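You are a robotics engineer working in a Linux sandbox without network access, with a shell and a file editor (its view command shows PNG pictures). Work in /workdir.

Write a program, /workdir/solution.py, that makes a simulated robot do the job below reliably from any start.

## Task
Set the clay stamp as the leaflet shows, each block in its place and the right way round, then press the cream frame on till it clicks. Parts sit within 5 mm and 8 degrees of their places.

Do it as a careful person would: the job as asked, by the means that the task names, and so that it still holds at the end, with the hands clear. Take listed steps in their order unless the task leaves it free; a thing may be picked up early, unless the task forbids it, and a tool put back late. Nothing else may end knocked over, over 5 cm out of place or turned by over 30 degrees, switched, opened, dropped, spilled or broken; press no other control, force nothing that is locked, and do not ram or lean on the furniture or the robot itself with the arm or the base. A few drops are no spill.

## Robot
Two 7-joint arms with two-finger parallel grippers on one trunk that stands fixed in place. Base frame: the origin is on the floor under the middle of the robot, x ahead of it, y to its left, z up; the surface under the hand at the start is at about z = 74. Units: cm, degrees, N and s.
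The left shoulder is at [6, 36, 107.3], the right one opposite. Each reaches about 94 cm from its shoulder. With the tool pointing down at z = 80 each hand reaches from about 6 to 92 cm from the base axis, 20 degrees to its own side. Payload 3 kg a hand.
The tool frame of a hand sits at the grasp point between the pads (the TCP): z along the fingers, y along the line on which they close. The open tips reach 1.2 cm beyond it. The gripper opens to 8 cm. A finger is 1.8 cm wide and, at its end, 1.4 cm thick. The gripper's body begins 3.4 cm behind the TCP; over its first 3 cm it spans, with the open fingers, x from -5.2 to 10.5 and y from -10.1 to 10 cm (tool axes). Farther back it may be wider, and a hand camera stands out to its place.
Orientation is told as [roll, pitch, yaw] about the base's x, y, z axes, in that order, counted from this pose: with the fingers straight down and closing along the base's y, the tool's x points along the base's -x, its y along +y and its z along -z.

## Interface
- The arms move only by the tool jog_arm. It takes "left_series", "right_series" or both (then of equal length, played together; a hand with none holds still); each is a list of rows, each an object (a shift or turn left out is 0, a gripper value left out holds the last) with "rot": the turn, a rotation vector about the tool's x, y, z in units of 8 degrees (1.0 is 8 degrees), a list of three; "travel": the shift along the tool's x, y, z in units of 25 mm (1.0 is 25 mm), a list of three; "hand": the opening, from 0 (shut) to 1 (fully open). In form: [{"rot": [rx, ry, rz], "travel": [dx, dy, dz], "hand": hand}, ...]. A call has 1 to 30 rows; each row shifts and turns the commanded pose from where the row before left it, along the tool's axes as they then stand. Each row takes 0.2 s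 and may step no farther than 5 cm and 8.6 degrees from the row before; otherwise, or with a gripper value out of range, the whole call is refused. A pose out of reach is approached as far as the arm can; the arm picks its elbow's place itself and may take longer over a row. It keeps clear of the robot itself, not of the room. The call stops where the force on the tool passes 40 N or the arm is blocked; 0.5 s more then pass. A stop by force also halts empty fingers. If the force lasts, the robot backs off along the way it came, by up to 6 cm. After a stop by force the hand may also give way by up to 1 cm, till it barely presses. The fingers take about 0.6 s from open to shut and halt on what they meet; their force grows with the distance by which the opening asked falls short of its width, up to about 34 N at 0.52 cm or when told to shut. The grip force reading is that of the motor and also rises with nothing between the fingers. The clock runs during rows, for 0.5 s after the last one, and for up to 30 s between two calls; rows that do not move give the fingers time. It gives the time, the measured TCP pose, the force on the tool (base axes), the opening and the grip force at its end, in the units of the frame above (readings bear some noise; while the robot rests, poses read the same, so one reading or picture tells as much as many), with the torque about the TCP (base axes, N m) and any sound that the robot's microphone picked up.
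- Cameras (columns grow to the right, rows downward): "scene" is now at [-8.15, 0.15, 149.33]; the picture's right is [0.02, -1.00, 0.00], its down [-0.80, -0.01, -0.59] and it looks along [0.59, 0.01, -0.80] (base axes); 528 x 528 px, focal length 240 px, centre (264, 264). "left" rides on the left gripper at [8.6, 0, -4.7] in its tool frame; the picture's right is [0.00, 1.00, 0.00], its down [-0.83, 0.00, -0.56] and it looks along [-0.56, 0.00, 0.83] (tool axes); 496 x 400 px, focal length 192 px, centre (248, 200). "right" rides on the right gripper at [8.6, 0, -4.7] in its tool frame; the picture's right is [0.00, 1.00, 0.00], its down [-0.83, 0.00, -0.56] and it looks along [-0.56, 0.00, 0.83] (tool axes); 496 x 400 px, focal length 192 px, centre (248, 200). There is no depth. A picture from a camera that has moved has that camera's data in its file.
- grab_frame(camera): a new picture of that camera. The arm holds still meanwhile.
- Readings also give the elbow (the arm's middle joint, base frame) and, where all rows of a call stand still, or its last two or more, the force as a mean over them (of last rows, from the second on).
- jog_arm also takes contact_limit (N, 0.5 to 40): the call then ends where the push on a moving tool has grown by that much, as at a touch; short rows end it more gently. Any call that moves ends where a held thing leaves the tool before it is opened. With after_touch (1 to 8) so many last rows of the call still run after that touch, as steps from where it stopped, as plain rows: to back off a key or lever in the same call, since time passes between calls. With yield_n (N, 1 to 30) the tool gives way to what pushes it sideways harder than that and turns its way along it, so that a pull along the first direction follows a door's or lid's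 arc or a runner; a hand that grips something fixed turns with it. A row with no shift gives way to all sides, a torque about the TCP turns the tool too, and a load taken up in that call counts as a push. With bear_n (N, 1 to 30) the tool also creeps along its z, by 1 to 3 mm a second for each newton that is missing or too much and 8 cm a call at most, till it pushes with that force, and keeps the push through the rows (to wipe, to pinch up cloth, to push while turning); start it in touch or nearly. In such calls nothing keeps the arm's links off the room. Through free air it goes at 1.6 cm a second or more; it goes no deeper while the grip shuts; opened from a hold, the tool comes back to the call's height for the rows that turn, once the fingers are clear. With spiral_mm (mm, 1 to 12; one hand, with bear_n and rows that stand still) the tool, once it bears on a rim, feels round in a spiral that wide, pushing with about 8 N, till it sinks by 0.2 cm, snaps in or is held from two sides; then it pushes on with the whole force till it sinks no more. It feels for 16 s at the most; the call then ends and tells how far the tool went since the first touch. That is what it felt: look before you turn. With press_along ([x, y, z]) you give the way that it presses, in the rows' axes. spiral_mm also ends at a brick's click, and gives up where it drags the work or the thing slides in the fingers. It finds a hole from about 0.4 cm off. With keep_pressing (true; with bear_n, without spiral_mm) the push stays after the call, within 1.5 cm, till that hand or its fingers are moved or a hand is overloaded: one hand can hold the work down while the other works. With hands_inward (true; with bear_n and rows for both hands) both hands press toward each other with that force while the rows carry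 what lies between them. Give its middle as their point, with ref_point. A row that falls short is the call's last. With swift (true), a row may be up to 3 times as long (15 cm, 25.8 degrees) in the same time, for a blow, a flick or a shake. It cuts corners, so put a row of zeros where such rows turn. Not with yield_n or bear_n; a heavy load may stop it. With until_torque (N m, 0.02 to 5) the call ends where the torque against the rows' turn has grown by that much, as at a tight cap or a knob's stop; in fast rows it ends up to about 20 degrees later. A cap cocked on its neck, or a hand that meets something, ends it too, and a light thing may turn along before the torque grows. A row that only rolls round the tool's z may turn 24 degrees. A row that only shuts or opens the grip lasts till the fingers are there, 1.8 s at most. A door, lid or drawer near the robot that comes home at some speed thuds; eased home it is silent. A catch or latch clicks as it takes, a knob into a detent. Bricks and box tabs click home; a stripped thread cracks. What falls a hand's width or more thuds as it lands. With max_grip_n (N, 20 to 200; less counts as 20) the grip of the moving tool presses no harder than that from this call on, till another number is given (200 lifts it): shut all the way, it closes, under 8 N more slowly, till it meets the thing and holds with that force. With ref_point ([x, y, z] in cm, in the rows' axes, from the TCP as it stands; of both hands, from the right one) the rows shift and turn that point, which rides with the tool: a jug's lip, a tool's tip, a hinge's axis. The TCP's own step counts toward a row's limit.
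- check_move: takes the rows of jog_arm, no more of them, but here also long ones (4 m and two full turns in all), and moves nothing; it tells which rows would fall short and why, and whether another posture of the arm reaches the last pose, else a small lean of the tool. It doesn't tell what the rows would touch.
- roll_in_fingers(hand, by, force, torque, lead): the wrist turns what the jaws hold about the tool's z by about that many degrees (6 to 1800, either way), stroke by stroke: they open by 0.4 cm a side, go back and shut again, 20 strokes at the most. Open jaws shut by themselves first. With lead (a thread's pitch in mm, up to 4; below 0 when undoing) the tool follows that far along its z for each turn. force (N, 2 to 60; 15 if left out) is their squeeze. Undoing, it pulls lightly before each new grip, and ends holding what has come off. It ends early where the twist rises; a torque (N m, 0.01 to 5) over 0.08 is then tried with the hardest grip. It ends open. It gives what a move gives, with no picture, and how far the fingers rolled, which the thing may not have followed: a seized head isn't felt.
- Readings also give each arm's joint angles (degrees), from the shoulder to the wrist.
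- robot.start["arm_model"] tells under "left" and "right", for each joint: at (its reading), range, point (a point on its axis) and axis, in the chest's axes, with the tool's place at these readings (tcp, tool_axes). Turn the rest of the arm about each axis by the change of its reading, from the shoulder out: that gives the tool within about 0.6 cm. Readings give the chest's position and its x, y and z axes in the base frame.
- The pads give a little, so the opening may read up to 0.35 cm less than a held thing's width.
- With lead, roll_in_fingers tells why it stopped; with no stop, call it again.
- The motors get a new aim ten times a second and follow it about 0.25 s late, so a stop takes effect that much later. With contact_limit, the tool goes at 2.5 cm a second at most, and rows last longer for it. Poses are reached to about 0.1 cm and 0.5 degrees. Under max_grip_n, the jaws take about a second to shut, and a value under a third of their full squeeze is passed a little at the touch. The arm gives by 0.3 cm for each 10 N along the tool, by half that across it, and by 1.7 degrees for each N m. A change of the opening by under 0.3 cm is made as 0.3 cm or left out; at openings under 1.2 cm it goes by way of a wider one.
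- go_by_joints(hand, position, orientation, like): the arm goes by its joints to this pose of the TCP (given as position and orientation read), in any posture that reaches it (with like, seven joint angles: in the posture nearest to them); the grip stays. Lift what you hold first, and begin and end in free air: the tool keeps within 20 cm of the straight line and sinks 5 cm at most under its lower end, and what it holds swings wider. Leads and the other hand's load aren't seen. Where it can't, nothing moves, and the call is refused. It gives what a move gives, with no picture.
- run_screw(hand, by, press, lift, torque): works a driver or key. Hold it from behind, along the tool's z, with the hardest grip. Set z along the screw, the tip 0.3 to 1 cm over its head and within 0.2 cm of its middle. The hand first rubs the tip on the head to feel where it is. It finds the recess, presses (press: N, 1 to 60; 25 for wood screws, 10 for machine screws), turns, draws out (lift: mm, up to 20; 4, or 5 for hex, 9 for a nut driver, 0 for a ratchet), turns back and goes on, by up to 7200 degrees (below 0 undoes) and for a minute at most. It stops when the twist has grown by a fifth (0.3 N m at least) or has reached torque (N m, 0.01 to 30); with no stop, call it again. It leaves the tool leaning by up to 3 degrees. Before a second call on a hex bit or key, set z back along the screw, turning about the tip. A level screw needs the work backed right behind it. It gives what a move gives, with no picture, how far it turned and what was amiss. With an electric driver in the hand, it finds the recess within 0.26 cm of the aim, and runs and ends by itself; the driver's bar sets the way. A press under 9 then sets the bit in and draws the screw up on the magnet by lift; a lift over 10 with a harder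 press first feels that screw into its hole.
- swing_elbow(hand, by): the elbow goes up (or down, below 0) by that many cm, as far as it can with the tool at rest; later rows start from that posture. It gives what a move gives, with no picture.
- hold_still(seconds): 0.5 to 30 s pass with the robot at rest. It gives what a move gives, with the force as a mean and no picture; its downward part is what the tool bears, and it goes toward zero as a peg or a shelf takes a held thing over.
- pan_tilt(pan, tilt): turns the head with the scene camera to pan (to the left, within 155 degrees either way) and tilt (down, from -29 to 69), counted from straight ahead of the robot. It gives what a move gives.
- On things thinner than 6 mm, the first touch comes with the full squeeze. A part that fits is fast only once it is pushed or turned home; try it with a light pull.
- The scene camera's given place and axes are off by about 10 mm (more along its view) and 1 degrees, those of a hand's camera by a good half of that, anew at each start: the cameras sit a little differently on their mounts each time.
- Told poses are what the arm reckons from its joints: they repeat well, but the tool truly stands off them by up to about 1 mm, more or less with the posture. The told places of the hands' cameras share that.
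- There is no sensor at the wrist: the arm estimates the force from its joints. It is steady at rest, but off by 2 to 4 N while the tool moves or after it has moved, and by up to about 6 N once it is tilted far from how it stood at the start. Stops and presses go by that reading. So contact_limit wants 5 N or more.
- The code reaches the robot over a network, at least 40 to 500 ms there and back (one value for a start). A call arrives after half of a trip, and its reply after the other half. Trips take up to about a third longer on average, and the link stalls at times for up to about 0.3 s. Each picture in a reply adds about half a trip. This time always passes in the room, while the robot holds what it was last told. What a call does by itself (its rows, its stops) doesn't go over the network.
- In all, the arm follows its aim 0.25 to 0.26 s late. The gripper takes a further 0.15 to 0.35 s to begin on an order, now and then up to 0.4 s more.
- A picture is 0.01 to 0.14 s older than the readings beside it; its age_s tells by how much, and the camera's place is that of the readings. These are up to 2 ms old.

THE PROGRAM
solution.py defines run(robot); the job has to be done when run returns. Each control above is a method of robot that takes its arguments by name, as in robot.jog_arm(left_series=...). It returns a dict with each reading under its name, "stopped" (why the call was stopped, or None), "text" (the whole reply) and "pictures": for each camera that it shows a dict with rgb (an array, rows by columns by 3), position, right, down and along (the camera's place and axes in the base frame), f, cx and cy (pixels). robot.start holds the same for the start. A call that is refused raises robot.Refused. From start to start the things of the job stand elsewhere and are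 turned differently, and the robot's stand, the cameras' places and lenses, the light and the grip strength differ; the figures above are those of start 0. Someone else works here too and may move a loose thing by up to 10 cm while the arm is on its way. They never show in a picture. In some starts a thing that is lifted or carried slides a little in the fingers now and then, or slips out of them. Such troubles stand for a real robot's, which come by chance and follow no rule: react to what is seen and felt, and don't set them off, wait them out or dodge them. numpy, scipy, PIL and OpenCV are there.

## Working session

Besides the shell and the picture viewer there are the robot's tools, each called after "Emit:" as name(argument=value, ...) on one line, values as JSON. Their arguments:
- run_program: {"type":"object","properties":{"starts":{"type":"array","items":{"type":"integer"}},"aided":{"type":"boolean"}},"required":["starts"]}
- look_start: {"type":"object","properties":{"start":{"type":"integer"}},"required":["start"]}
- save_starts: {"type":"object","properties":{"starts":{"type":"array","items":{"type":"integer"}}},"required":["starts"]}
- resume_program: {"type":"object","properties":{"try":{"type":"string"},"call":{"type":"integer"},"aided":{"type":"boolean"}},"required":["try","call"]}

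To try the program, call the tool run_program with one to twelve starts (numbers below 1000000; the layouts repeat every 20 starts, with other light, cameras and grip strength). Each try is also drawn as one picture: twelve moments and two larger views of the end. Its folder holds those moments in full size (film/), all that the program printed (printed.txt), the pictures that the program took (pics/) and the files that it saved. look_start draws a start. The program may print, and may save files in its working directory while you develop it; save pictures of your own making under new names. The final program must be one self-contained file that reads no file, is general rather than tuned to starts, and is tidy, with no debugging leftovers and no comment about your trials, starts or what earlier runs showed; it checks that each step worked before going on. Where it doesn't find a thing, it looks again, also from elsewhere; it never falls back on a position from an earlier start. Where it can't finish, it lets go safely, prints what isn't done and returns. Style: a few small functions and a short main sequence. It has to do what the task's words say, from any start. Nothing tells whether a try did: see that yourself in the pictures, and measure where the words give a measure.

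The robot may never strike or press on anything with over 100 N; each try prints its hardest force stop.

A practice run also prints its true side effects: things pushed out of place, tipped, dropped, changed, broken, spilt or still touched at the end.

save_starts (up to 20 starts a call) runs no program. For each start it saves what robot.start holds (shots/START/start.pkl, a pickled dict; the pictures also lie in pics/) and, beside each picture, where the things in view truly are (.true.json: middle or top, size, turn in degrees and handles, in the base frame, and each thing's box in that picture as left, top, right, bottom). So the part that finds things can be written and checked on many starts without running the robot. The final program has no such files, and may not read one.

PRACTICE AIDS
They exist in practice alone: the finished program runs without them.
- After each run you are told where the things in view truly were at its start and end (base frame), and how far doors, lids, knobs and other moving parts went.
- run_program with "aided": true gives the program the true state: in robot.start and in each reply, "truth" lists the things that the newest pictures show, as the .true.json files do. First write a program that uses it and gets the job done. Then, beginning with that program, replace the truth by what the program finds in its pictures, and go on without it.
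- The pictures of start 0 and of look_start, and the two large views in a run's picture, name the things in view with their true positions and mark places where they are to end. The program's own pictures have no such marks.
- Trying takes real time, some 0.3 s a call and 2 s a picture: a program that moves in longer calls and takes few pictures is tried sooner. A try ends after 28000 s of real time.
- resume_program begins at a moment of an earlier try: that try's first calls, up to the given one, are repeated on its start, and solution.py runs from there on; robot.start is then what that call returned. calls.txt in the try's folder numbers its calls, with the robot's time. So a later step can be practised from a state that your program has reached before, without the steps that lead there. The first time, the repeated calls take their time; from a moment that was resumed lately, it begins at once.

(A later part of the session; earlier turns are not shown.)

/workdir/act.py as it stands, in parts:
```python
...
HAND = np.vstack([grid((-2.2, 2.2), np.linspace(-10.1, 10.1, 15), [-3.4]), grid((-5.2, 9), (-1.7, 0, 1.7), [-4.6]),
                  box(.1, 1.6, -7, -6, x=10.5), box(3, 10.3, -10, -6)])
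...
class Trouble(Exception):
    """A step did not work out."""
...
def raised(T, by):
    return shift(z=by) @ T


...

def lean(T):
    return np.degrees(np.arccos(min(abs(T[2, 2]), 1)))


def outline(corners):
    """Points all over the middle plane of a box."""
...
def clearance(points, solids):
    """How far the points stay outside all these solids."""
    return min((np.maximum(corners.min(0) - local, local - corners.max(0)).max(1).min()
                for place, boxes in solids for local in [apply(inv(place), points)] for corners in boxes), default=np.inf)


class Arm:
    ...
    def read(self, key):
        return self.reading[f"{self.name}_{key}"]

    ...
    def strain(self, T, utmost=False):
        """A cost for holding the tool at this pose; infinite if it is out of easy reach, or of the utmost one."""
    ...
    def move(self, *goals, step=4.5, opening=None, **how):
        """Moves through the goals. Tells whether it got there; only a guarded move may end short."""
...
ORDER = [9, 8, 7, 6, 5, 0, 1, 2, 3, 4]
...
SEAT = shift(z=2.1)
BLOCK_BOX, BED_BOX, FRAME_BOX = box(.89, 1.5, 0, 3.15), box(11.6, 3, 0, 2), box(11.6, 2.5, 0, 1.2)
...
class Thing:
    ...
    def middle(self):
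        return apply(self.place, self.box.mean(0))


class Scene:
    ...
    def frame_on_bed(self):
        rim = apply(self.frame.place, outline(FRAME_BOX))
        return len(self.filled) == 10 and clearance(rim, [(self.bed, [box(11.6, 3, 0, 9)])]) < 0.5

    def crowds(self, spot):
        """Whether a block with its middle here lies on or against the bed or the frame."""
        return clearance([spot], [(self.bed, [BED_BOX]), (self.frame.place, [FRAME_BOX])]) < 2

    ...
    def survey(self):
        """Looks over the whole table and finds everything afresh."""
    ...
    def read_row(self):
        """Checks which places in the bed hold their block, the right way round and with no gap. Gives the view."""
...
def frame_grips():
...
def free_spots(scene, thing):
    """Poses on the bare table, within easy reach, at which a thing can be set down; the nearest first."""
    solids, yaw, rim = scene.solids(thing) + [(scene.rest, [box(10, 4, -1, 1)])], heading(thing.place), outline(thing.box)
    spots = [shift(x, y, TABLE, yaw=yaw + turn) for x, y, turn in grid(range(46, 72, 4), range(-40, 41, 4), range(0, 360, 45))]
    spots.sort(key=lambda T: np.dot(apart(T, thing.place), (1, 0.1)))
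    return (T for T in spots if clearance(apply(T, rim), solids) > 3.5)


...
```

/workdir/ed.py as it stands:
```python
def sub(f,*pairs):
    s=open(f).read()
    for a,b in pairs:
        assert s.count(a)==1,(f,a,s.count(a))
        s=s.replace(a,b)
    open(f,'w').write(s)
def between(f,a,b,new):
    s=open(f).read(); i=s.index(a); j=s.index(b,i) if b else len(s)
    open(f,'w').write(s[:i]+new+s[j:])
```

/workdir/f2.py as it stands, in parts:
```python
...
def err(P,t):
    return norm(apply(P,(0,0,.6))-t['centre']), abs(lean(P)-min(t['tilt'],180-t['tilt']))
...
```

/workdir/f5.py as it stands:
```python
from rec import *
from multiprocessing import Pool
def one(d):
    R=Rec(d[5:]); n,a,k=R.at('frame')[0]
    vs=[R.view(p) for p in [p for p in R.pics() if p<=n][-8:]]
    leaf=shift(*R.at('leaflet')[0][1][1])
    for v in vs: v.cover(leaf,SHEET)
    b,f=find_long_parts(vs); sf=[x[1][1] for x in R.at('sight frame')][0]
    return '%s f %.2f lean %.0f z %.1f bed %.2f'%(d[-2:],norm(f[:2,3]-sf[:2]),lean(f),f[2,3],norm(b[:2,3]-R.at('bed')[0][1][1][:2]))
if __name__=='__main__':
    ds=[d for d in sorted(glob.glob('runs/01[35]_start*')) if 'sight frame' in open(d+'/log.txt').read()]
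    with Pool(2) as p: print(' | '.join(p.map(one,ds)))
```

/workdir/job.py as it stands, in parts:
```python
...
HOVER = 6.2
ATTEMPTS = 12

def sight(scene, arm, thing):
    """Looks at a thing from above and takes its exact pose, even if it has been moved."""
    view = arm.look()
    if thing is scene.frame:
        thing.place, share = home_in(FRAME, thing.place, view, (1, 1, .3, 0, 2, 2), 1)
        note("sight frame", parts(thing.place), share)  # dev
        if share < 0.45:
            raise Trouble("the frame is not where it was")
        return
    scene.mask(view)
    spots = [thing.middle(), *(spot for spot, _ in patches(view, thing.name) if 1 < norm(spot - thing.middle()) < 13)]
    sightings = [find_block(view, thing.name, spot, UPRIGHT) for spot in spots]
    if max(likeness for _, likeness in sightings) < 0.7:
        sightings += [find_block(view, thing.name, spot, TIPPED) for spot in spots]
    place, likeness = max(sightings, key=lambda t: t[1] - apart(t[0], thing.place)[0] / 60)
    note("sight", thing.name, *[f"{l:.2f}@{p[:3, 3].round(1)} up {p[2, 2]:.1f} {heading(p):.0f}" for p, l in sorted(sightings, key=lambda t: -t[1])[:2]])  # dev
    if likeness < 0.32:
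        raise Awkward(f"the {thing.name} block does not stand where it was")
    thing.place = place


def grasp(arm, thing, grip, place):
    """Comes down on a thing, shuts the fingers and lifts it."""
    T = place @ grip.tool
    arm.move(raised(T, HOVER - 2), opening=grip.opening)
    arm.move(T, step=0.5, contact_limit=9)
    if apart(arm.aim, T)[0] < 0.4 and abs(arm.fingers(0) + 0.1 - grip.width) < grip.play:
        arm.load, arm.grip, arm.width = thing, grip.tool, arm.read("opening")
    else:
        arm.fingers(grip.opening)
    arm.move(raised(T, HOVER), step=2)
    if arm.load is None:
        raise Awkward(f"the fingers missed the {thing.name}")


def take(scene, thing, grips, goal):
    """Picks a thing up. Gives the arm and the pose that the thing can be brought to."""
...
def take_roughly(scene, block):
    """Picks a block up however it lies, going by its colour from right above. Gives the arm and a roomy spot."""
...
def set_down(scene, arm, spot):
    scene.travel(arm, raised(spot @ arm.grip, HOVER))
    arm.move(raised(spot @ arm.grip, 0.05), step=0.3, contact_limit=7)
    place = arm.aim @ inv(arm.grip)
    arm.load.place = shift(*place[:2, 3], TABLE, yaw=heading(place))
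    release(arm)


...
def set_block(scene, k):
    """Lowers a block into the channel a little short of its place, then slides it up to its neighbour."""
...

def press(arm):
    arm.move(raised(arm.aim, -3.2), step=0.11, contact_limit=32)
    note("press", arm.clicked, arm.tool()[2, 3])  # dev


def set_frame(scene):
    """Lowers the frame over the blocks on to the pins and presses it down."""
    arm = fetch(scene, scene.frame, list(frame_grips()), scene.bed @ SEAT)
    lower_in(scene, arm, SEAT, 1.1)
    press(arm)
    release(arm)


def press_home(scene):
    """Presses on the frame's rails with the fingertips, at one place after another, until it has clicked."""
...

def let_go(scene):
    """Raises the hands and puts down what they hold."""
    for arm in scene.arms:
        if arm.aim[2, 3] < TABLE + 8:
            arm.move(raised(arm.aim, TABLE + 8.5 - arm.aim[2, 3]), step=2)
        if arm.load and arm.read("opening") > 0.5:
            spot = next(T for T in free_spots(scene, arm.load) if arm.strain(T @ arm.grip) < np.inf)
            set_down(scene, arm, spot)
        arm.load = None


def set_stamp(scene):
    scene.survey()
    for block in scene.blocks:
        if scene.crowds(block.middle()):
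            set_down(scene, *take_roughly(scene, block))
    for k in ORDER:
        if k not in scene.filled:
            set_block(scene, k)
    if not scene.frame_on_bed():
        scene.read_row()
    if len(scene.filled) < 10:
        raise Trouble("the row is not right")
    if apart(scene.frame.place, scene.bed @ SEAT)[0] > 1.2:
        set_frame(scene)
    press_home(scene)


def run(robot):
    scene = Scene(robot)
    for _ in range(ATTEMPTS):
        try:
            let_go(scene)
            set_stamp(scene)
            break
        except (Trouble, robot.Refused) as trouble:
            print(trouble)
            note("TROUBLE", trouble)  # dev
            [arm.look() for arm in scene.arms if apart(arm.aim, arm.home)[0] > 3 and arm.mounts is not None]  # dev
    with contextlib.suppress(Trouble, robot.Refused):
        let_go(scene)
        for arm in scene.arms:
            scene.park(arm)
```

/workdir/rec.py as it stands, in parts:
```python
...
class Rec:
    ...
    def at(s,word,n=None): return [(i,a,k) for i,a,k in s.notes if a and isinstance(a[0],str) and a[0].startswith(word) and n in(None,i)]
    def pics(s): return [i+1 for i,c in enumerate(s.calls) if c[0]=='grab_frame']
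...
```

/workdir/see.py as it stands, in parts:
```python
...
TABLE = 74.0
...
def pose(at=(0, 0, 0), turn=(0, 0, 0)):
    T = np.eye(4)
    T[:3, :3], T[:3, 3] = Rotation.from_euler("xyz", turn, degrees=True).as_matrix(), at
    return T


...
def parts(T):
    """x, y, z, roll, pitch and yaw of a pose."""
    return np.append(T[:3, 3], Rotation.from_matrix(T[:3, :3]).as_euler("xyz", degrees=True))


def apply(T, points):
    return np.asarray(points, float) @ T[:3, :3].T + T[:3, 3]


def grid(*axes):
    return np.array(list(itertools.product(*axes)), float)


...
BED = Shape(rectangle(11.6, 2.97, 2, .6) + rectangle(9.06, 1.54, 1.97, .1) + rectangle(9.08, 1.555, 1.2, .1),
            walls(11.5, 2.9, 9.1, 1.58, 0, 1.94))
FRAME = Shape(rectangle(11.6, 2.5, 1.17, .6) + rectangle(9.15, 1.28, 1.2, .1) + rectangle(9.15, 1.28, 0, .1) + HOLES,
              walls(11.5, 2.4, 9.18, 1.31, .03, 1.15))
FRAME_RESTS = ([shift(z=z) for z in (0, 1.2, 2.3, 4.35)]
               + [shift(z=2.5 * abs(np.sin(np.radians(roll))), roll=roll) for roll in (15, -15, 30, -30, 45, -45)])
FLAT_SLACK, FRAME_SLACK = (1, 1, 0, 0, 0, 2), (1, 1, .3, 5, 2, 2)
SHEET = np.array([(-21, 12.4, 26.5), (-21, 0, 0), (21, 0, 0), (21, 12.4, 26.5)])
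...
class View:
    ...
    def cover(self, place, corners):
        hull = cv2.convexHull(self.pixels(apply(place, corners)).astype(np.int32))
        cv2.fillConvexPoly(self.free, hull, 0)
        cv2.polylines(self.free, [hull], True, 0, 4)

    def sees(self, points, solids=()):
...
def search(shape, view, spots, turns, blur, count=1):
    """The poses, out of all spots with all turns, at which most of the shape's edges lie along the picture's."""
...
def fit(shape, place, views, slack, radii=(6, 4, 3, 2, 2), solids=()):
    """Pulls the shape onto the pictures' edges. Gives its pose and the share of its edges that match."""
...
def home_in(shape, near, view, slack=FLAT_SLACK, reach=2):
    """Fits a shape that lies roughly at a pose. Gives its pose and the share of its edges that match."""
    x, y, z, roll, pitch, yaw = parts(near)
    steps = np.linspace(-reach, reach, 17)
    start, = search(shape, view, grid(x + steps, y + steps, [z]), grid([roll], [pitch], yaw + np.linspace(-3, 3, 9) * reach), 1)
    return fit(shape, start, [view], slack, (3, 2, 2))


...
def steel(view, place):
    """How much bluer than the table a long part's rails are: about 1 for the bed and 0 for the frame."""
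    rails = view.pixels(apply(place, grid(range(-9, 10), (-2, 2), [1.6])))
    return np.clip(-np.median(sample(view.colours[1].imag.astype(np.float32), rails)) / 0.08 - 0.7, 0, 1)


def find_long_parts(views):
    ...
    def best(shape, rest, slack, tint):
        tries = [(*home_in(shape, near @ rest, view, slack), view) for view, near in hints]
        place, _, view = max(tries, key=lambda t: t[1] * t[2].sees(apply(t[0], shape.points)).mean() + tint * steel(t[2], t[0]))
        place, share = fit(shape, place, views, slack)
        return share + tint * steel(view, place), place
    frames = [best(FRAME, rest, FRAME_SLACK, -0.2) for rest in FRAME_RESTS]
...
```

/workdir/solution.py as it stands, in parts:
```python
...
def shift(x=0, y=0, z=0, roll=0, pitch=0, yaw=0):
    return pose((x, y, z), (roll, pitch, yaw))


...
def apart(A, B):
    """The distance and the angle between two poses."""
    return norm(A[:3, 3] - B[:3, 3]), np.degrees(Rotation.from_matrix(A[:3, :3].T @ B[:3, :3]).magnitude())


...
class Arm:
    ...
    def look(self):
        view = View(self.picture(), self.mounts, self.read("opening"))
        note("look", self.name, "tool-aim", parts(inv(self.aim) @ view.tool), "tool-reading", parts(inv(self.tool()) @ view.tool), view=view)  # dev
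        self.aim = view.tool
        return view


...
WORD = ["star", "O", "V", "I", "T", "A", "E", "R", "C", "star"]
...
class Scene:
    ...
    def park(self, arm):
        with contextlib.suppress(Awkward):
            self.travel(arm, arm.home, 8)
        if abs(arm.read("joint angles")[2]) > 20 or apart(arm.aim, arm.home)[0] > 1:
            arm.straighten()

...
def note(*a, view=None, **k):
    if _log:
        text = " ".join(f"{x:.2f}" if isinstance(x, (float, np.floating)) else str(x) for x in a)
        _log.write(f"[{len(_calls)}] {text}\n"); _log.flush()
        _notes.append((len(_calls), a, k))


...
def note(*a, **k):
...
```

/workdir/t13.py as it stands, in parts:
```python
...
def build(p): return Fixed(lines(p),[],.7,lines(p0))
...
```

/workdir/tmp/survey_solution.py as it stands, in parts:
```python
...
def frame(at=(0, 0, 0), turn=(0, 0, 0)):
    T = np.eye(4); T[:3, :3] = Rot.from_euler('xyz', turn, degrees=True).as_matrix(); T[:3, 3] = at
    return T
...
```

```bash
cd /workdir && python - <<'E'
from ed import *
sub('act.py',('''    def crowds(self, spot):''','''    def frame_seated(self):
        return (abs(apply(inv(self.bed @ SEAT) @ self.frame.place, FRAME_BOX)) < (12.8, 3.5, 2)).all()

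    def crowds(self, spot):'''))
between('job.py','def let_go(','def run(','''def let_go(scene):
    """Raises the hands and puts down what they hold."""
    for arm in scene.arms:
        if arm.aim[2, 3] < TABLE + 8:
            arm.move(raised(arm.aim, TABLE + 8.5 - arm.aim[2, 3]), step=2)
        if arm.load and arm.read("opening") > 0.5:
            solids = scene.solids(arm.load)
            set_down(scene, arm, min(free_spots(scene, arm.load), key=lambda T: arm.strain(T @ arm.grip) > 1
                                     or clearance(apply(T @ arm.grip, HAND), solids) < 0.5))
        arm.load = None


def set_stamp(scene):
    scene.survey()
    if scene.frame_on_bed() and not scene.frame_seated():
        take(scene, scene.frame, list(frame_grips()), scene.bed @ SEAT)
        let_go(scene)
        scene.survey()
    if not scene.frame_on_bed():
        set_row(scene)
        set_frame(scene)
    elif not scene.frame_seated():
        raise Trouble("the frame lies askew on the bed")
    press_home(scene)


''')
sub('job.py',('''def press(arm):''','''def set_row(scene):
    """Clears away blocks that lie on or against the bed, sets those that are missing and checks the row."""
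    for block in scene.blocks:
        if scene.crowds(block.middle()):
            set_down(scene, *take_roughly(scene, block))
    for k in ORDER:
        if k not in scene.filled:
            set_block(scene, k)
    scene.read_row()
    if len(scene.filled) < 10:
        raise Trouble("the row is not right")


def press(arm):'''))
E
cat build.py; sed -i "s/    ds=\[d for d in sorted(glob.glob('runs\/01\[35\]_start\*'))/    ds=[d for d in sorted(glob.glob('runs\/01[59]_start*')+glob.glob('runs\/021_start*'))/" f5.py; grep -n "^\[[0-9]*\] \(frame\|long\|bed\|leaflet\)" runs/015_start81/log.txt runs/013_start40/log.txt | head
```

```text
import sys, re
dev = 'final' not in sys.argv
out = []
for f in ('see.py', 'act.py', 'job.py'):
    for line in open(f).read().splitlines():
        if line.endswith('# dev') and (not dev or line.startswith(('from ', 'def note'))): continue
        out.append(line)
text = '\n'.join(out) + '\n' + (open('devtail.py').read() if dev else '')
if 'drop' in sys.argv:   # python build.py drop NAME...
    text = re.sub(r'ATTEMPTS = \d+', 'ATTEMPTS = 26', text).replace('print(trouble)', 'pass') + open('devdrop.py').read().replace('__ONLY__', repr(sys.argv[sys.argv.index('drop') + 1:]))
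open('solution.py', 'w').write(text); compile(text, 'solution.py', 'exec'); print(len(text.splitlines()), 'lines', 'dev' if dev else 'final')
runs/015_start81/log.txt:11:[14] leaflet [  87.59  -15.41   74.      0.      0.   -101.18] 0.74
runs/015_start81/log.txt:12:[14] frame [77.5  -8.76 75.   -0.28  0.15 85.13]
runs/015_start81/log.txt:26:[31] leaflet [  87.58  -15.45   74.      0.      0.   -101.15] 0.72
runs/015_start81/log.txt:27:[31] frame [77.47 -8.77 75.03 -0.28  0.11 85.21]
runs/015_start81/log.txt:31:[33] bed [  59.32    1.16   74.      0.      0.   -110.32]
runs/013_start40/log.txt:11:[14] leaflet [ 90.22 -18.39  74.     0.     0.   -86.11] 0.67
runs/013_start40/log.txt:15:[16] bed [  50.27  -12.92   74.      0.      0.   -161.09] frame [77.48 -6.54 75.17 -0.13 -0.08 80.13]
runs/013_start40/log.txt:123:[87] leaflet [ 90.24 -18.3   74.     0.     0.   -86.06] 0.65
runs/013_start40/log.txt:132:[89] bed [  50.24  -12.9    74.      0.      0.   -160.9 ] frame [77.46 -6.53 75.19 -0.4  -0.26 80.24]
```

```bash
cd /workdir && python - <<'E'
from ed import *
between('job.py','def set_stamp(','def run(','''def set_stamp(scene):
    scene.survey()
    if not scene.frame_on_bed():
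        set_row(scene)
        set_frame(scene)
    elif not scene.frame_seated():
        take(scene, scene.frame, list(frame_grips()), scene.bed @ SEAT)
        raise Trouble("the frame lay askew on the bed")
    press_home(scene)


''')
s=open('job.py').read(); s=s[:s.index('def run(')]+'''def run(robot):
    scene = Scene(robot)
    for _ in range(ATTEMPTS):
        try:
            let_go(scene)
            set_stamp(scene)
            break
        except Exception as trouble:
            print("Looking afresh:", trouble)
            note("TROUBLE", trouble if isinstance(trouble, Trouble) else __import__("traceback").format_exc())  # dev
            [arm.look() for arm in scene.arms if apart(arm.aim, arm.home)[0] > 3 and arm.mounts is not None]  # dev
    else:
        missing = [f"the {WORD[k]} block in place {k + 1}" for k in ORDER if k not in scene.filled]
        print("Not done:", ", ".join([*missing, "the frame pressed on till it clicks"]))
    with contextlib.suppress(Trouble, robot.Refused):
        let_go(scene)
        for arm in scene.arms:
            scene.park(arm)
'''
open('job.py','w').write(s.replace('ATTEMPTS = 12','ATTEMPTS = 15'))
sub('build.py',('''.replace('print(trouble)', 'pass')''','''.replace('print("Looking afresh:", trouble)', 'pass')'''),
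("open('solution.py', 'w')","""if 'resume' in sys.argv:   # python build.py resume RUN: the row is full, bed and rest as in that run
    from rec import Rec
    r = Rec(sys.argv[sys.argv.index('resume') + 1])
    text = re.sub(r'ATTEMPTS = \\d+', 'ATTEMPTS = 5', text) + f'''
_init = Scene.__init__
def _again(self, robot):
    _init(self, robot); self.filled = set(range(10)); self.bed = shift(*{r.at('bed')[0][1][1].tolist()}); self.rest = shift(*{r.at('frame')[0][1][1].tolist()})
Scene.__init__ = _again
'''
open('solution.py', 'w')"""))
E
python f5.py; python build.py resume 023_start76; grep -n "" runs/023_start76/calls.txt | sed -n 184,190p
```

```text
81 f 0.02 lean 0 z 75.0 bed 6.45 | 82 f 0.21 lean 12 z 75.2 bed 0.17 | 84 f 0.19 lean 0 z 75.2 bed 0.03 | 87 f 1.14 lean 58 z 76.2 bed 0.03 | 90 f 0.27 lean 1 z 75.1 bed 0.11 | 92 f 0.08 lean 1 z 75.2 bed 0.23 | 95 f 0.13 lean 8 z 75.3 bed 0.25 | 96 f 0.33 lean 3 z 75.2 bed 0.31 | 97 f 0.05 lean 18 z 75.0 bed 0.15 | 99 f 0.05 lean 1 z 75.2 bed 0.16 | 73 f 0.18 lean 1 z 75.3 bed 0.30 | 63 f 0.04 lean 2 z 75.1 bed 0.03 | 65 f 0.17 lean 1 z 75.1 bed 0.18 | 78 f 0.11 lean 1 z 75.0 bed 0.10
1172 lines dev
184:184 347.1 s jog_arm
185:185 349.7 s jog_arm
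186:186 349.8 s grab_frame
187:187 353.7 s jog_arm
188:188 358.5 s jog_arm
189:189 360.2 s jog_arm
190:190 361.7 s jog_arm
```

```bash
cd /workdir && for s in 87 95 97; do grep -E "^\[[0-9]+\] (frame|sight frame)" runs/015_start$s/log.txt | head -4; done; cat > f6.py <<'E'
from rec import *
import sys
for d in sys.argv[1:]:
    R=Rec(d); n,a,k=R.at('frame')[0]
    views=[R.view(p) for p in [p for p in R.pics() if p<=n][-8:]]
    leaf=shift(*R.at('leaflet')[0][1][1])
    for v in views: v.cover(leaf,SHEET)
    spots, turns = grid(np.arange(30, 92, 1), np.arange(-32, 32, 1), [TABLE]), grid([0], [0], range(0, 180, 6))
    hints = [(view, near) for view in views for near in search(BED, view, spots, turns, 2.5, 3)]
    print(d,len(views)); ims=[]
    for rest in FRAME_RESTS:
        tries = [(*home_in(FRAME, near @ rest, view, FRAME_SLACK), view) for view, near in hints]
        place, s1, view = max(tries, key=lambda t: t[1] * t[2].sees(apply(t[0], FRAME.points)).mean() -.2 * steel(t[2], t[0]))
        p2, share = fit(FRAME, place, views, FRAME_SLACK)
        print(parts(rest)[2:4],parts(place).round(1),'%.2f'%s1,parts(p2).round(1),'%.2f steel %.1f'%(share,steel(view,p2)))
E
python f6.py 015_start87 015_start97
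```

```text
[14] frame [79.9   4.56 75.29 -1.09 -0.27 82.72]
[173] frame [80.04  4.49 75.19 -1.49 -0.02 82.51]
[194] sight frame [79.78  4.85 75.28  0.8  -0.12 82.56] 0.85
[204] sight frame [ 70.06  20.04  74.05  -0.18  -0.03 -97.84] 0.78
[14] frame [ 70.01  -3.12  75.25   0.08  -0.43 100.21]
[166] sight frame [ 70.31  -3.18  75.25   0.63   0.08 100.8 ] 0.71
[15] frame [ 64.85   3.74  74.56  -1.59  -0.59 102.63]
[167] sight frame [ 65.11   3.88  75.08 -14.8   -2.57 102.77] 0.81
015_start87 6
[0. 0.] [80.7  3.4 74.  -3.4 -0.6 83. ] 0.82 [80.9  3.3 73.7 -8.1  0.1 82.9] 0.44 steel 0.0
[1.2 0. ] [79.9  4.6 75.2 -0.9  0.4 82.4] 0.91 [79.9  4.6 75.3 -1.1 -0.3 82.7] 0.60 steel 0.0
[2.3 0. ] [79.4  5.2 76.1  1.  -0.3 82.8] 0.78 [79.5  5.1 75.9 -0.9  0.  82.6] 0.50 steel 0.0
[4.35 0.  ] [77.8  5.3 78.3  6.8  0.5 82.3] 0.62 [77.9  5.1 78.1  5.5 -0.3 82.9] 0.43 steel 0.0
[ 0.65 15.  ] [79.5  4.5 74.9 16.7  0.7 80.3] 0.60 [79.6  4.5 74.9 10.2  1.4 81.4] 0.52 steel 0.0
[  0.65 -15.  ] [80.3  4.3 74.7 -2.5  1.6 81.6] 0.89 [79.9  4.6 75.3 -1.1 -0.2 82.6] 0.61 steel 0.0
[ 1.25 30.  ] [81.1  4.5 75.1 30.2 -0.7 89.2] 0.69 [81.1  4.2 74.8 33.1  0.6 86.9] 0.42 steel 0.1
[  1.25 -30.  ] [ 80.6   4.4  75.2 -18.8   0.7  82.3] 0.62 [79.9  4.6 75.3 -1.5 -0.2 82.6] 0.61 steel 0.0
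[ 1.77 45.  ] [81.4  4.5 75.8 52.9  0.1 82.7] 0.90 [80.8  4.4 76.2 58.  -0.  82.7] 0.63 steel 0.0
[  1.77 -45.  ] [ 80.1   4.5  75.7 -49.6  -1.9  85.1] 0.63 [ 80.3   4.6  75.6 -48.6  -1.8  84.2] 0.47 steel 0.0
015_start97 6
[0. 0.] [ 64.8   3.6  74.1  -0.3   0.5 102.8] 0.76 [ 64.8   3.7  74.6  -1.6  -0.6 102.6] 0.50 steel 0.0
[1.2 0. ] [ 64.8   3.9  74.9   1.   -1.4 102.7] 0.76 [ 65.1   3.9  75.  -15.9  -2.1 102.8] 0.68 steel 0.0
[2.3 0. ] [ 63.6   5.4  76.5  -1.8   0.3 101.8] 0.61 [ 63.9   5.4  76.2 -10.6   0.7 101. ] 0.37 steel 0.0
[4.35 0.  ] [ 62.3   6.9  78.3   3.6  -0.5 102.1] 0.52 [ 62.5   6.6  78.    3.3  -1.  102.5] 0.29 steel 0.0
[ 0.65 15.  ] [ 64.8   3.8  74.6   2.8  -1.2 102.7] 0.73 [ 65.1   3.9  75.  -15.2  -2.1 102.8] 0.67 steel 0.0
[  0.65 -15.  ] [ 65.2   4.   74.7 -15.6  -0.6 101.9] 0.73 [ 65.2   3.9  75.  -17.6  -2.  102.8] 0.68 steel 0.0
[ 1.25 30.  ] [66.1  4.1 75.6 30.8 -1.1 99.4] 0.42 [65.8  4.1 76.  34.2 -1.2 99.8] 0.30 steel 0.0
[  1.25 -30.  ] [ 65.3   4.1  74.9 -28.7  -0.6 102.2] 0.74 [ 65.2   3.9  75.  -19.1  -1.9 102.8] 0.67 steel 0.0
[ 1.77 45.  ] [ 66.5   4.7  75.7  48.2   0.4 100.9] 0.92 [ 66.3   5.   75.8  51.1  -1.1 102.1] 0.42 steel 0.0
[  1.77 -45.  ] [ 65.1   4.   75.6 -37.    0.3 101.2] 0.54 [ 65.1   3.9  75.3 -21.6   0.4 102.3] 0.57 steel 0.0
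```

```bash
cd /workdir && cat > f7.py <<'E'
from rec import *
from multiprocessing import Pool
def cands(views):
    spots, turns = grid(np.arange(30, 92, 1), np.arange(-32, 32, 1), [TABLE]), grid([0], [0], range(0, 180, 6))
    hints = [(view, near) for view in views for near in search(BED, view, spots, turns, 2.5, 3)]
    out=[]
    for rest in FRAME_RESTS:
        tries = [(*home_in(FRAME, near @ rest, view, FRAME_SLACK), view) for view, near in hints]
        place, s1, view = max(tries, key=lambda t: t[1] * t[2].sees(apply(t[0], FRAME.points)).mean() -.2 * steel(t[2], t[0]))
        p2, share = fit(FRAME, place, views, FRAME_SLACK)
        out.append((p2,share,steel(view,p2)))
    return out
def one(c):
    if isinstance(c,str):
        R=Rec(c[5:]); n,a,k=R.at('frame')[0]
        views=[R.view(p) for p in [p for p in R.pics() if p<=n][-8:]]
        leaf=shift(*R.at('leaflet')[0][1][1])
        for v in views: v.cover(leaf,SHEET)
        P=shift(*R.at('sight frame')[0][1][1])
        return c[5:],dict(centre=apply(P,(0,0,.6)),tilt=lean(P)),cands(views)
    return f'{c[0]}@{c[1]}',c[2],cands(c[3])
if __name__=='__main__':
    ds=[d for d in sorted(glob.glob('runs/01[59]_start*')+glob.glob('runs/02[01]_start*')) if 'sight frame' in open(d+'/log.txt').read()]
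    with Pool(2) as p: O=p.map(one,ds+pickle.load(open('tmp/fcases.pkl','rb')))
    pickle.dump(O,open('tmp/f7.pkl','wb'))
E
python f7.py; cat > f8.py <<'E'
from f2 import *
O=pickle.load(open('tmp/f7.pkl','rb'))
for nm,t,cs in O:
    good=[(s-.2*st,lean(P),err(P,t)) for P,s,st in cs if err(P,t)[0]<1.1 and err(P,t)[1]<6]
    bad=[(s-.2*st,lean(P),err(P,t)) for P,s,st in cs if not(err(P,t)[0]<1.1 and err(P,t)[1]<6)]
    g=max(good,default=(0,0,(0,0)));b=max(bad)
    if g[0]-b[0]<.13 or g[2][1]>2.5: print(nm,'%.0f'%t['tilt'],'good %.2f lean %.0f'%g[:2],'bad %.2f lean %.0f off %.1f'%(*b[:2],b[2][0]))
E
python f8.py
```

```text
015_start87 1 good 0.61 lean 1 bad 0.63 lean 58 off 1.8
015_start90 0 good 0.66 lean 1 bad 0.56 lean 2 off 1.3
015_start95 1 good 0.57 lean 0 bad 0.58 lean 8 off 0.2
015_start96 0 good 0.61 lean 3 bad 0.47 lean 34 off 0.7
015_start97 15 good 0.68 lean 18 bad 0.57 lean 22 off 0.2
022_start61@18 0 good 0.51 lean 1 bad 0.43 lean 3 off 1.7
022_start62@206 18 good 0.63 lean 23 bad 0.63 lean 24 off 0.2
022_start62@285 18 good 0.64 lean 21 bad 0.49 lean 52 off 2.0
022_start62@367 18 good 0.65 lean 21 bad 0.29 lean 2 off 3.0
022_start72@18 0 good 0.61 lean 2 bad 0.54 lean 54 off 1.8
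023_start61@18 0 good 0.51 lean 1 bad 0.44 lean 3 off 1.7
023_start61@223 177 good 0.52 lean 2 bad 0.40 lean 62 off 3.5
023_start61@323 180 good 0.53 lean 1 bad 0.41 lean 13 off 0.6
023_start61@552 180 good 0.56 lean 3 bad 0.50 lean 15 off 0.8
023_start61@591 180 good 0.55 lean 2 bad 0.43 lean 21 off 1.2
023_start61@630 180 good 0.52 lean 3 bad 0.47 lean 35 off 0.7
023_start72@18 0 good 0.59 lean 2 bad 0.54 lean 54 off 1.7
```

```bash
cd /workdir && python - <<'E'
from ed import *
L='''def lean(T):
    return np.degrees(np.arccos(min(abs(T[2, 2]), 1)))


'''
sub('act.py',(L,''))
sub('see.py',('def grid(',L+'def grid('),('return share + tint * steel(view, place), place','return share + tint * steel(view, place) - lean(place) / 500, place'))
sub('job.py',('(1, 1, .3, 0, 2, 2), 1)','FRAME_SLACK, 1)'))
E
python build.py resume 023_start76
```

```text
1172 lines dev
```

Emit:
resume_program(try="023_start76", call=186, aided=true)

```text
start 76: the program ran to its end; ended at 617 s after 144 calls; force stops 0; side effects: none; picture: runs/024_start76/film.png
truly, at the start (base frame, cm): steel stamp bed middle [55.8, -4.8, 75.6], turned 161.0 degrees; star block middle [68.1, 15.5, 75.6], turned -154.0 degrees; letter block middle [42.1, -35.4, 75.6], turned 163.0 degrees; letter block middle [66.6, 5.4, 75.6], turned 60.0 degrees; letter block middle [81.1, -30.3, 75.6], turned 143.0 degrees; letter block middle [62.7, 19.7, 75.6], turned 65.0 degrees; letter block middle [59.2, -20.1, 75.6], turned -117.0 degrees; letter block middle [61.6, 9.4, 75.6], turned 23.0 degrees; letter block middle [75.4, -28.5, 75.6], turned 141.0 degrees; letter block middle [56.5, 24.2, 75.6], turned 21.0 degrees; star block middle [47.6, -22.3, 75.6], turned -78.0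 degrees; keeper frame middle [73.0, -6.0, 75.8], turned -90.0 degrees; frame rest middle [73.0, -6.0, 74.6], turned -90.0 degrees
truly, at the end (base frame, cm): steel stamp bed middle [55.9, -4.8, 75.6], turned 161.0 degrees; star block middle [48.3, -2.3, 76.8], turned 161.0 degrees; letter block middle [49.9, -2.8, 76.8], turned 161.0 degrees; letter block middle [51.6, -3.4, 76.8], turned 161.0 degrees; letter block middle [53.3, -3.9, 76.8], turned 161.0 degrees; letter block middle [54.9, -4.5, 76.8], turned 161.0 degrees; letter block middle [56.8, -5.1, 76.8], turned 162.0 degrees; letter block middle [58.6, -5.7, 76.8], turned -18.0 degrees; letter block middle [60.2, -6.3, 76.8], turned 162.0 degrees; letter block middle [61.9, -6.8, 76.8], turned -18.0 degrees; star block middle [63.6, -7.4, 76.8], turned -19.0 degrees; keeper frame middle [55.9, -4.8, 76.7], turned -19.0 degrees
Looking afresh: the fingers missed the frame
Looking afresh: the fingers missed the frame
Looking afresh: the fingers missed the frame
Looking afresh: the frame lay askew on the bed
```

```bash
cd /workdir && grep -vE '^\[[0-9]+\] (look|mount|leaflet|row|straighten|signs|locate)' runs/024_start76/log.txt | grep -vE 'move .* 7\.9[0-9] |move .* 8\.0[0-9] ' | sed -E 's/ +/ /g; s/\[ /[/g' | cut -c1-200 | head -70; python - <<'E'
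from rec import *
R=Rec('024_start76'); last=None
for i,c in enumerate(R.calls,1):
    if isinstance(c[2],dict) and c[2].get('truth'):
        f=[x for x in c[2]['truth'] if x['name']=='keeper frame']
        if f:
            s=(np.round(f[0]['centre'],1).tolist(),round(f[0]['tilt']))
            if s!=last and i<110: print(i,f[0]['centre'],f[0]['yaw'],f[0]['tilt'])
            last=s
E
```

```text
[17] frame [56.65 -1.61 75.89 46.97 0.51 161.37]
[17] plan frame right [10.38 0. 1.52 0. -12. -90. ] [50. 8. 74. 0. 0. 160.82]
[18] move right [47.16 2.76 83.03 -0.63 34.97 71.02] err [0.03 -0.05 0.08 0.27 0.13 0.01] F [0.2, -0.4, 0.4] 3.65 [36.1, 41.4, 14.0, 94.1, -22.6, 80.1, -11.0] None None
[19] sight frame [56.71 -1.39 75.46 46.48 -1.2 162.09] 0.78
[19] plan frame right [-10.38 0. 1.52 0. -12. 90. ] [50. 8. 74. 0. 0. -16.65]
[20] move right [47.2 2.84 80.93 1.46 34.47 72.91] err [0.05 -0.02 -0.04 -0.3 -0.17 -0.08] F [-0.7, 0.1, 0.0] 3.65 [35.3, 43.7, 14.4, 93.3, -22.1, 78.4, -12.6] None None
[21] move right [47.2 2.84 76.73 1.46 34.47 72.91] err [0.73 0.11 -1.21 -0.1 -0.17 -0.08] F [0.5, 0.6, 0.1] 3.65 [35.8, 46.9, 13.8, 92.4, -22.8, 76.2, -11.8] stopped in row 8 (right hand): the force o
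[22] fingers 3.65 0.40 [0.2, 0.3, 0.7] None None
[23] move right [47.2 2.84 82.93 1.46 34.47 72.91] err [-0.03 -0.06 0.13 -0.2 0.23 -0.06] F [0.0, -1.4, -1.0] 3.65 [35.3, 42.0, 14.5, 93.4, -21.7, 80.3, -13.0] None None
[23] TROUBLE the fingers missed the frame
[42] frame [56.95 -0.69 75.37 32.04 0.47 161.39]
[42] plan frame right [-10.38 0. 1.52 0. -12. 90. ] [50. 8. 74. 0. 0. -18.9]
[43] move right [47.36 3.39 82.77 -0.5 20.03 71.22] err [-0.02 -0.03 -0.07 -0.11 0.07 0.02] F [1.1, -2.1, -0.5] 3.67 [27.8, 35.1, 19.9, 106.2, -23.0, 61.2, -10.3] None None
[44] sight frame [56.85 -0.87 75.78 33.19 0.29 161.49] 0.82
[44] plan frame right [-10.38 0. 1.52 0. -12. 90. ] [50. 8. 74. 0. 0. -18.7]
[45] move right [47.26 3.22 81.2 -0.31 21.19 71.38] err [-0. 0.05 0.04 0.06 -0.18 0.35] F [0.0, -1.2, -0.9] 3.67 [28.4, 37.0, 19.2, 105.7, -23.8, 60.7, -9.5] None None
[46] move right [47.26 3.22 77. -0.31 21.19 71.38] err [0.22 -0.06 -0.94 0.16 -0.08 0.35] F [1.0, -1.0, 0.9] 3.67 [29.4, 41.0, 18.0, 104.4, -25.3, 58.3, -8.4] stopped in row 9 (right hand): the force 
[47] fingers 3.67 0.00 [1.7, 0.9, 1.3] None None
[48] move right [47.26 3.22 83.2 -0.31 21.19 71.38] err [0.11 0.02 0.13 0.05 0.11 -0.4 ] F [0.4, -1.3, -0.7] 3.67 [28.0, 34.8, 19.8, 106.1, -23.0, 62.7, -10.9] None None
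[48] TROUBLE the fingers missed the frame
[67] frame [57.05 -0.5 75.31 29.99 0.49 161.33]
[67] plan frame right [-10.38 0. 1.52 0. -12. 90. ] [50. 8. 74. 0. 0. -18.96]
[68] move right [47.45 3.55 82.73 -0.52 17.99 71.16] err [-0.05 0.08 0.01 -0.11 0.11 -0.03] F [-1.0, -1.4, -0.3] 3.65 [25.1, 35.0, 22.5, 107.4, -24.4, 59.0, -9.3] None None
[69] sight frame [56.91 -0.62 75.71 31.04 0.08 161.72] 0.79
[69] plan frame right [-10.38 0. 1.52 0. -12. 90. ] [50. 8. 74. 0. 0. -18.33]
[70] move right [47.3 3.38 81.2 -0.09 19.04 71.69] err [-0.04 -0.03 -0.01 -0.02 0.06 0.09] F [0.0, -2.7, -0.3] 3.65 [25.6, 37.0, 21.9, 106.7, -25.1, 58.9, -9.3] None None
[71] move right [47.3 3.38 77. -0.09 19.04 71.69] err [0.28 0.02 -0.93 0.01 0.06 -0.01] F [0.0, -0.4, -0.4] 3.65 [25.2, 41.1, 22.0, 105.7, -27.9, 56.6, -7.4] stopped in row 9 (right hand): the force o
[72] fingers 3.65 0.00 [-0.3, -0.6, -0.5] None None
[73] move right [47.3 3.38 83.2 -0.09 19.04 71.69] err [0.02 -0.02 0.09 0.01 -0.04 -0.01] F [-0.2, -1.6, -1.8] 3.65 [23.7, 34.9, 24.0, 107.3, -25.1, 60.6, -9.5] None None
[73] TROUBLE the fingers missed the frame
[92] frame [57.16 -0.2 75.2 27.81 0.52 161.42]
[92] plan frame right [-10.38 0. 1.52 0. -12. 90. ] [50. 8. 74. 0. 0. -18.85]
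[93] move right [47.54 3.78 82.65 -0.54 15.81 71.28] err [-0.07 -0.15 0.02 -0.34 -0.01 0.36] F [-0.4, -1.8, -1.1] 3.65 [18.9, 36.2, 28.6, 108.2, -28.3, 57.5, -6.9] None None
[94] sight frame [57.14 -0.17 75.27 27.97 -0.03 161.62] 0.81
[94] plan frame right [-10.38 0. 1.52 0. -12. 90. ] [50. 8. 74. 0. 0. -18.37]
[95] move right [47.51 3.78 80.81 0.03 15.97 71.63] err [-0.07 0.11 0.01 -0.12 -0.17 -0.17] F [-0.2, -1.2, 0.1] 3.65 [19.5, 38.2, 27.9, 108.0, -29.3, 56.0, -7.0] None None
[96] move right [47.51 3.78 76.61 0.03 15.97 71.63] err [-0.03 0.02 0.07 -0.12 -0.17 -0.17] F [0.5, -2.0, 0.1] 3.65 [21.1, 43.2, 25.6, 106.6, -31.7, 52.6, -5.5] None None
[97] fingers 2.45 39.70 [0.9, -2.0, -0.2] None None
[98] move right [47.51 3.78 82.81 0.03 15.97 71.63] err [0. 0.12 0.08 -0.29 -0.17 -0.26] F [-0.3, -1.7, -2.8] 2.45 [19.0, 35.8, 28.6, 108.6, -27.6, 57.5, -8.1] None None
[98] TROUBLE the frame lay askew on the bed
[100] move right [62.65 2.72 81.72 0. -12. -153.37] err [-0.01 -0.09 -0.01 -0.19 -0. 0.52] F [-0.6, -1.6, -2.0] 2.45 [1.4, 61.8, 47.3, 77.8, -41.6, 71.7, -152.0] None None
[101] move right [62.65 2.72 75.57 0. -12. -153.37] err [-0.02 -0.09 0.02 -0.11 -0.2 -0.06] F [-1.1, -2.9, 0.3] 2.45 [3.1, 68.2, 45.2, 75.0, -44.7, 68.4, -152.4] None None
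[102] fingers 3.45 0.10 [-0.8, -2.6, 0.0] None None
[103] move right [62.65 2.72 81.77 0. -12. -153.37] err [0.03 -0.04 0.03 -0.11 -0.2 -0.06] F [0.0, -2.3, -1.5] 3.45 [1.2, 62.1, 47.7, 77.4, -42.0, 72.2, -152.6] None None
[123] frame [58.07 12.02 74.06 -0.75 0.21 116.3 ]
[125] refit bed [0.05 0.04 0. 0. 0. -0.08] 0.60
[125] blocks
[127] refit bed [-0. -0. 0. 0. 0. 0.01] 0.59
[127] plan frame right [1.5 0. 1.35 0. 0. 180. ] direct
[128] move right [58.71 10.67 81.61 -0.75 0.21 116.3 ] err [-0.01 -0.05 0.08 -0.15 0.1 0.19] F [-0.3, -2.3, 0.1] 7.00 [22.5, 49.0, 23.2, 88.1, -24.4, 47.5, -61.0] None None
[129] sight frame [57.98 12.04 74.01 -0.57 -0.05 116.41] 0.72
[129] plan frame right [-1.5 0. 1.35 0. 0. 0. ] direct
[130] move right [58.64 10.69 79.55 -0.57 -0.05 116.41] err [-0.14 -0.04 -0.03 -0.27 -0.05 -0.09] F [0.1, -2.9, -0.6] 7.00 [22.8, 51.1, 22.9, 87.3, -24.8, 46.3, -61.2] None None
[131] move right [58.64 10.69 75.35 -0.57 -0.05 116.41] err [-0.16 -0.08 -0.05 -0.27 -0.05 0.01] F [-0.3, -1.7, 0.1] 7.00 [24.1, 56.0, 21.4, 85.1, -25.9, 43.5, -60.7] None None
[132] fingers 4.95 39.90 [-1.1, -2.7, 3.1] None None
[133] move right [58.64 10.69 81.55 -0.57 -0.05 116.41] err [-0.1 -0.09 -0.01 -0.17 -0.05 -0.09] F [-0.6, -2.1, -1.4] 4.95 [22.4, 49.0, 23.5, 88.0, -24.1, 47.6, -61.5] None None
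[134] move right [57.23 -5.19 82.05 0. 0. 161.56] err [-0.07 -0.13 -0.03 0.1 -0.4 0.06] F [0.1, -0.5, -1.7] 4.95 [-1.8, 36.2, 33.1, 114.9, -30.9, 38.0, -110.3] None None
[135] hold frame [-0.05 -0.03 0.04 0.09 0.01 0.07] 0.71
[135] refit by signs -0.09 0.10 -0.00
[136] move right [57.22 -5.32 82.21 -0.09 -0.01 161.49] err [0.03 -0.1 -0.03 0.11 0.21 0.09] F [-0.1, -1.2, -0.9] 4.95 [-1.7, 35.7, 32.8, 115.3, -31.3, 37.6, -109.9] None None
[137] move right [57.22 -5.32 77.41 -0.09 -0.01 161.49] err [-0.07 -0.07 -0.18 -0.29 0.11 0.09] F [-0.6, -0.9, 0.0] 4.95 [1.3, 41.2, 29.0, 113.4, -35.0, 34.2, -107.4] stopped in row 16 (right hand): t
[137] lowered 0 [0.07 -0.07 0.18 0.29 0.11 -0.09]
[138] move right [57.18 -5.23 74.39 0.2 0.1 161.4 ] err [-0.07 -0.02 -3.09 0.1 0. 0. ] F [-3.3, -3.2, 1.5] 4.95 [1.4, 41.4, 28.9, 113.4, -35.1, 34.1, -107.3] stopped in row 14 (right hand): the force 
[138] press True 77.48
[139] fingers 5.95 0.00 [-0.5, -1.3, -0.4] None None
[140] move right [57.12 -5.18 83.68 0.1 0.1 161.4 ] err [0.09 0.04 0.08 -0. 0. 0. ] F [-0.6, -2.3, -0.4] 5.95 [-2.5, 34.1, 34.0, 115.5, -30.1, 39.1, -110.5] None None
[144] cpu 64.15
1 [56.7, -1.1, 76.2] 161.0 47
21 [57.0, -0.4, 75.9] 162.0 33
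46 [57.1, -0.2, 75.8] 161.0 31
47 [57.0, -0.2, 75.8] 161.0 30
48 [57.0, -0.1, 75.8] 161.0 31
71 [57.1, 0.1, 75.7] 161.0 28
98 [57.1, 0.1, 81.9] 161.0 28
100 [58.1, 12.1, 80.8] -64.0 0
101 [58.0, 12.0, 74.6] -64.0 0
```

```bash
cd /workdir && python - <<'E'
from ed import *
sub('job.py',('''    T = place @ grip.tool
    arm.move(raised(T, HOVER - 2), opening=grip.opening)
''','''    T, up = place @ grip.tool, place[:3, 2] if place[2, 2] > 0.5 else np.eye(3)[2]
    arm.move(pose((HOVER - 2) * up) @ T, opening=grip.opening)
'''))
E
python build.py resume 023_start72
```

```text
1172 lines dev
```

Emit:
resume_program(try="023_start72", call=197, aided=true)

```text
start 72: the program ran to its end; ended at 486 s after 70 calls; force stops 0; side effects: none; picture: runs/025_start72/film.png
truly, at the start (base frame, cm): steel stamp bed middle [61.4, -10.2, 75.6], turned 12.0 degrees; star block middle [81.4, 12.8, 75.6], turned -80.0 degrees; letter block middle [58.3, -37.2, 75.6], turned -127.0 degrees; letter block middle [55.3, 9.5, 75.6], turned 49.0 degrees; letter block middle [71.8, -25.1, 75.6], turned 63.0 degrees; letter block middle [74.8, 11.9, 75.6], turned -65.0 degrees; letter block middle [65.8, -20.2, 75.6], turned -76.0 degrees; letter block middle [69.1, 3.7, 75.6], turned -21.0 degrees; letter block middle [72.8, -30.9, 75.6], turned -44.0 degrees; letter block middle [66.9, 18.8, 75.6], turned -41.0 degrees; star block middle [64.3, -35.8, 75.6], turned -140.0 degrees; keeper frame middle [82.6, -6.7, 75.8], turned -91.0 degrees; frame rest middle [82.6, -6.7, 74.6], turned -91.0 degrees
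truly, at the end (base frame, cm): steel stamp bed middle [61.4, -10.2, 75.6], turned 12.0 degrees; star block middle [69.3, -8.5, 76.8], turned 12.0 degrees; letter block middle [67.6, -8.9, 76.8], turned 12.0 degrees; letter block middle [65.9, -9.2, 76.8], turned 12.0 degrees; letter block middle [64.2, -9.6, 76.8], turned 12.0 degrees; letter block middle [62.5, -10.0, 76.8], turned 12.0 degrees; letter block middle [60.4, -10.4, 76.8], turned 12.0 degrees; letter block middle [58.6, -10.8, 76.8], turned 12.0 degrees; letter block middle [56.9, -11.2, 76.8], turned 12.0 degrees; letter block middle [55.2, -11.5, 76.8], turned 12.0 degrees; star block middle [53.5, -11.9, 76.8], turned -168.0 degrees; keeper frame middle [61.4, -10.2, 76.7], turned -168.0 degrees
Looking afresh: the frame lay askew on the bed
```

```bash
cd /workdir
for f in see act job; do cp $f.py tmp/${f}_026.py; done; python build.py; ls runs | tail -3; grep -c "" solution.py
```

```text
1167 lines dev
023_start76
024_start76
025_start72
1167
```

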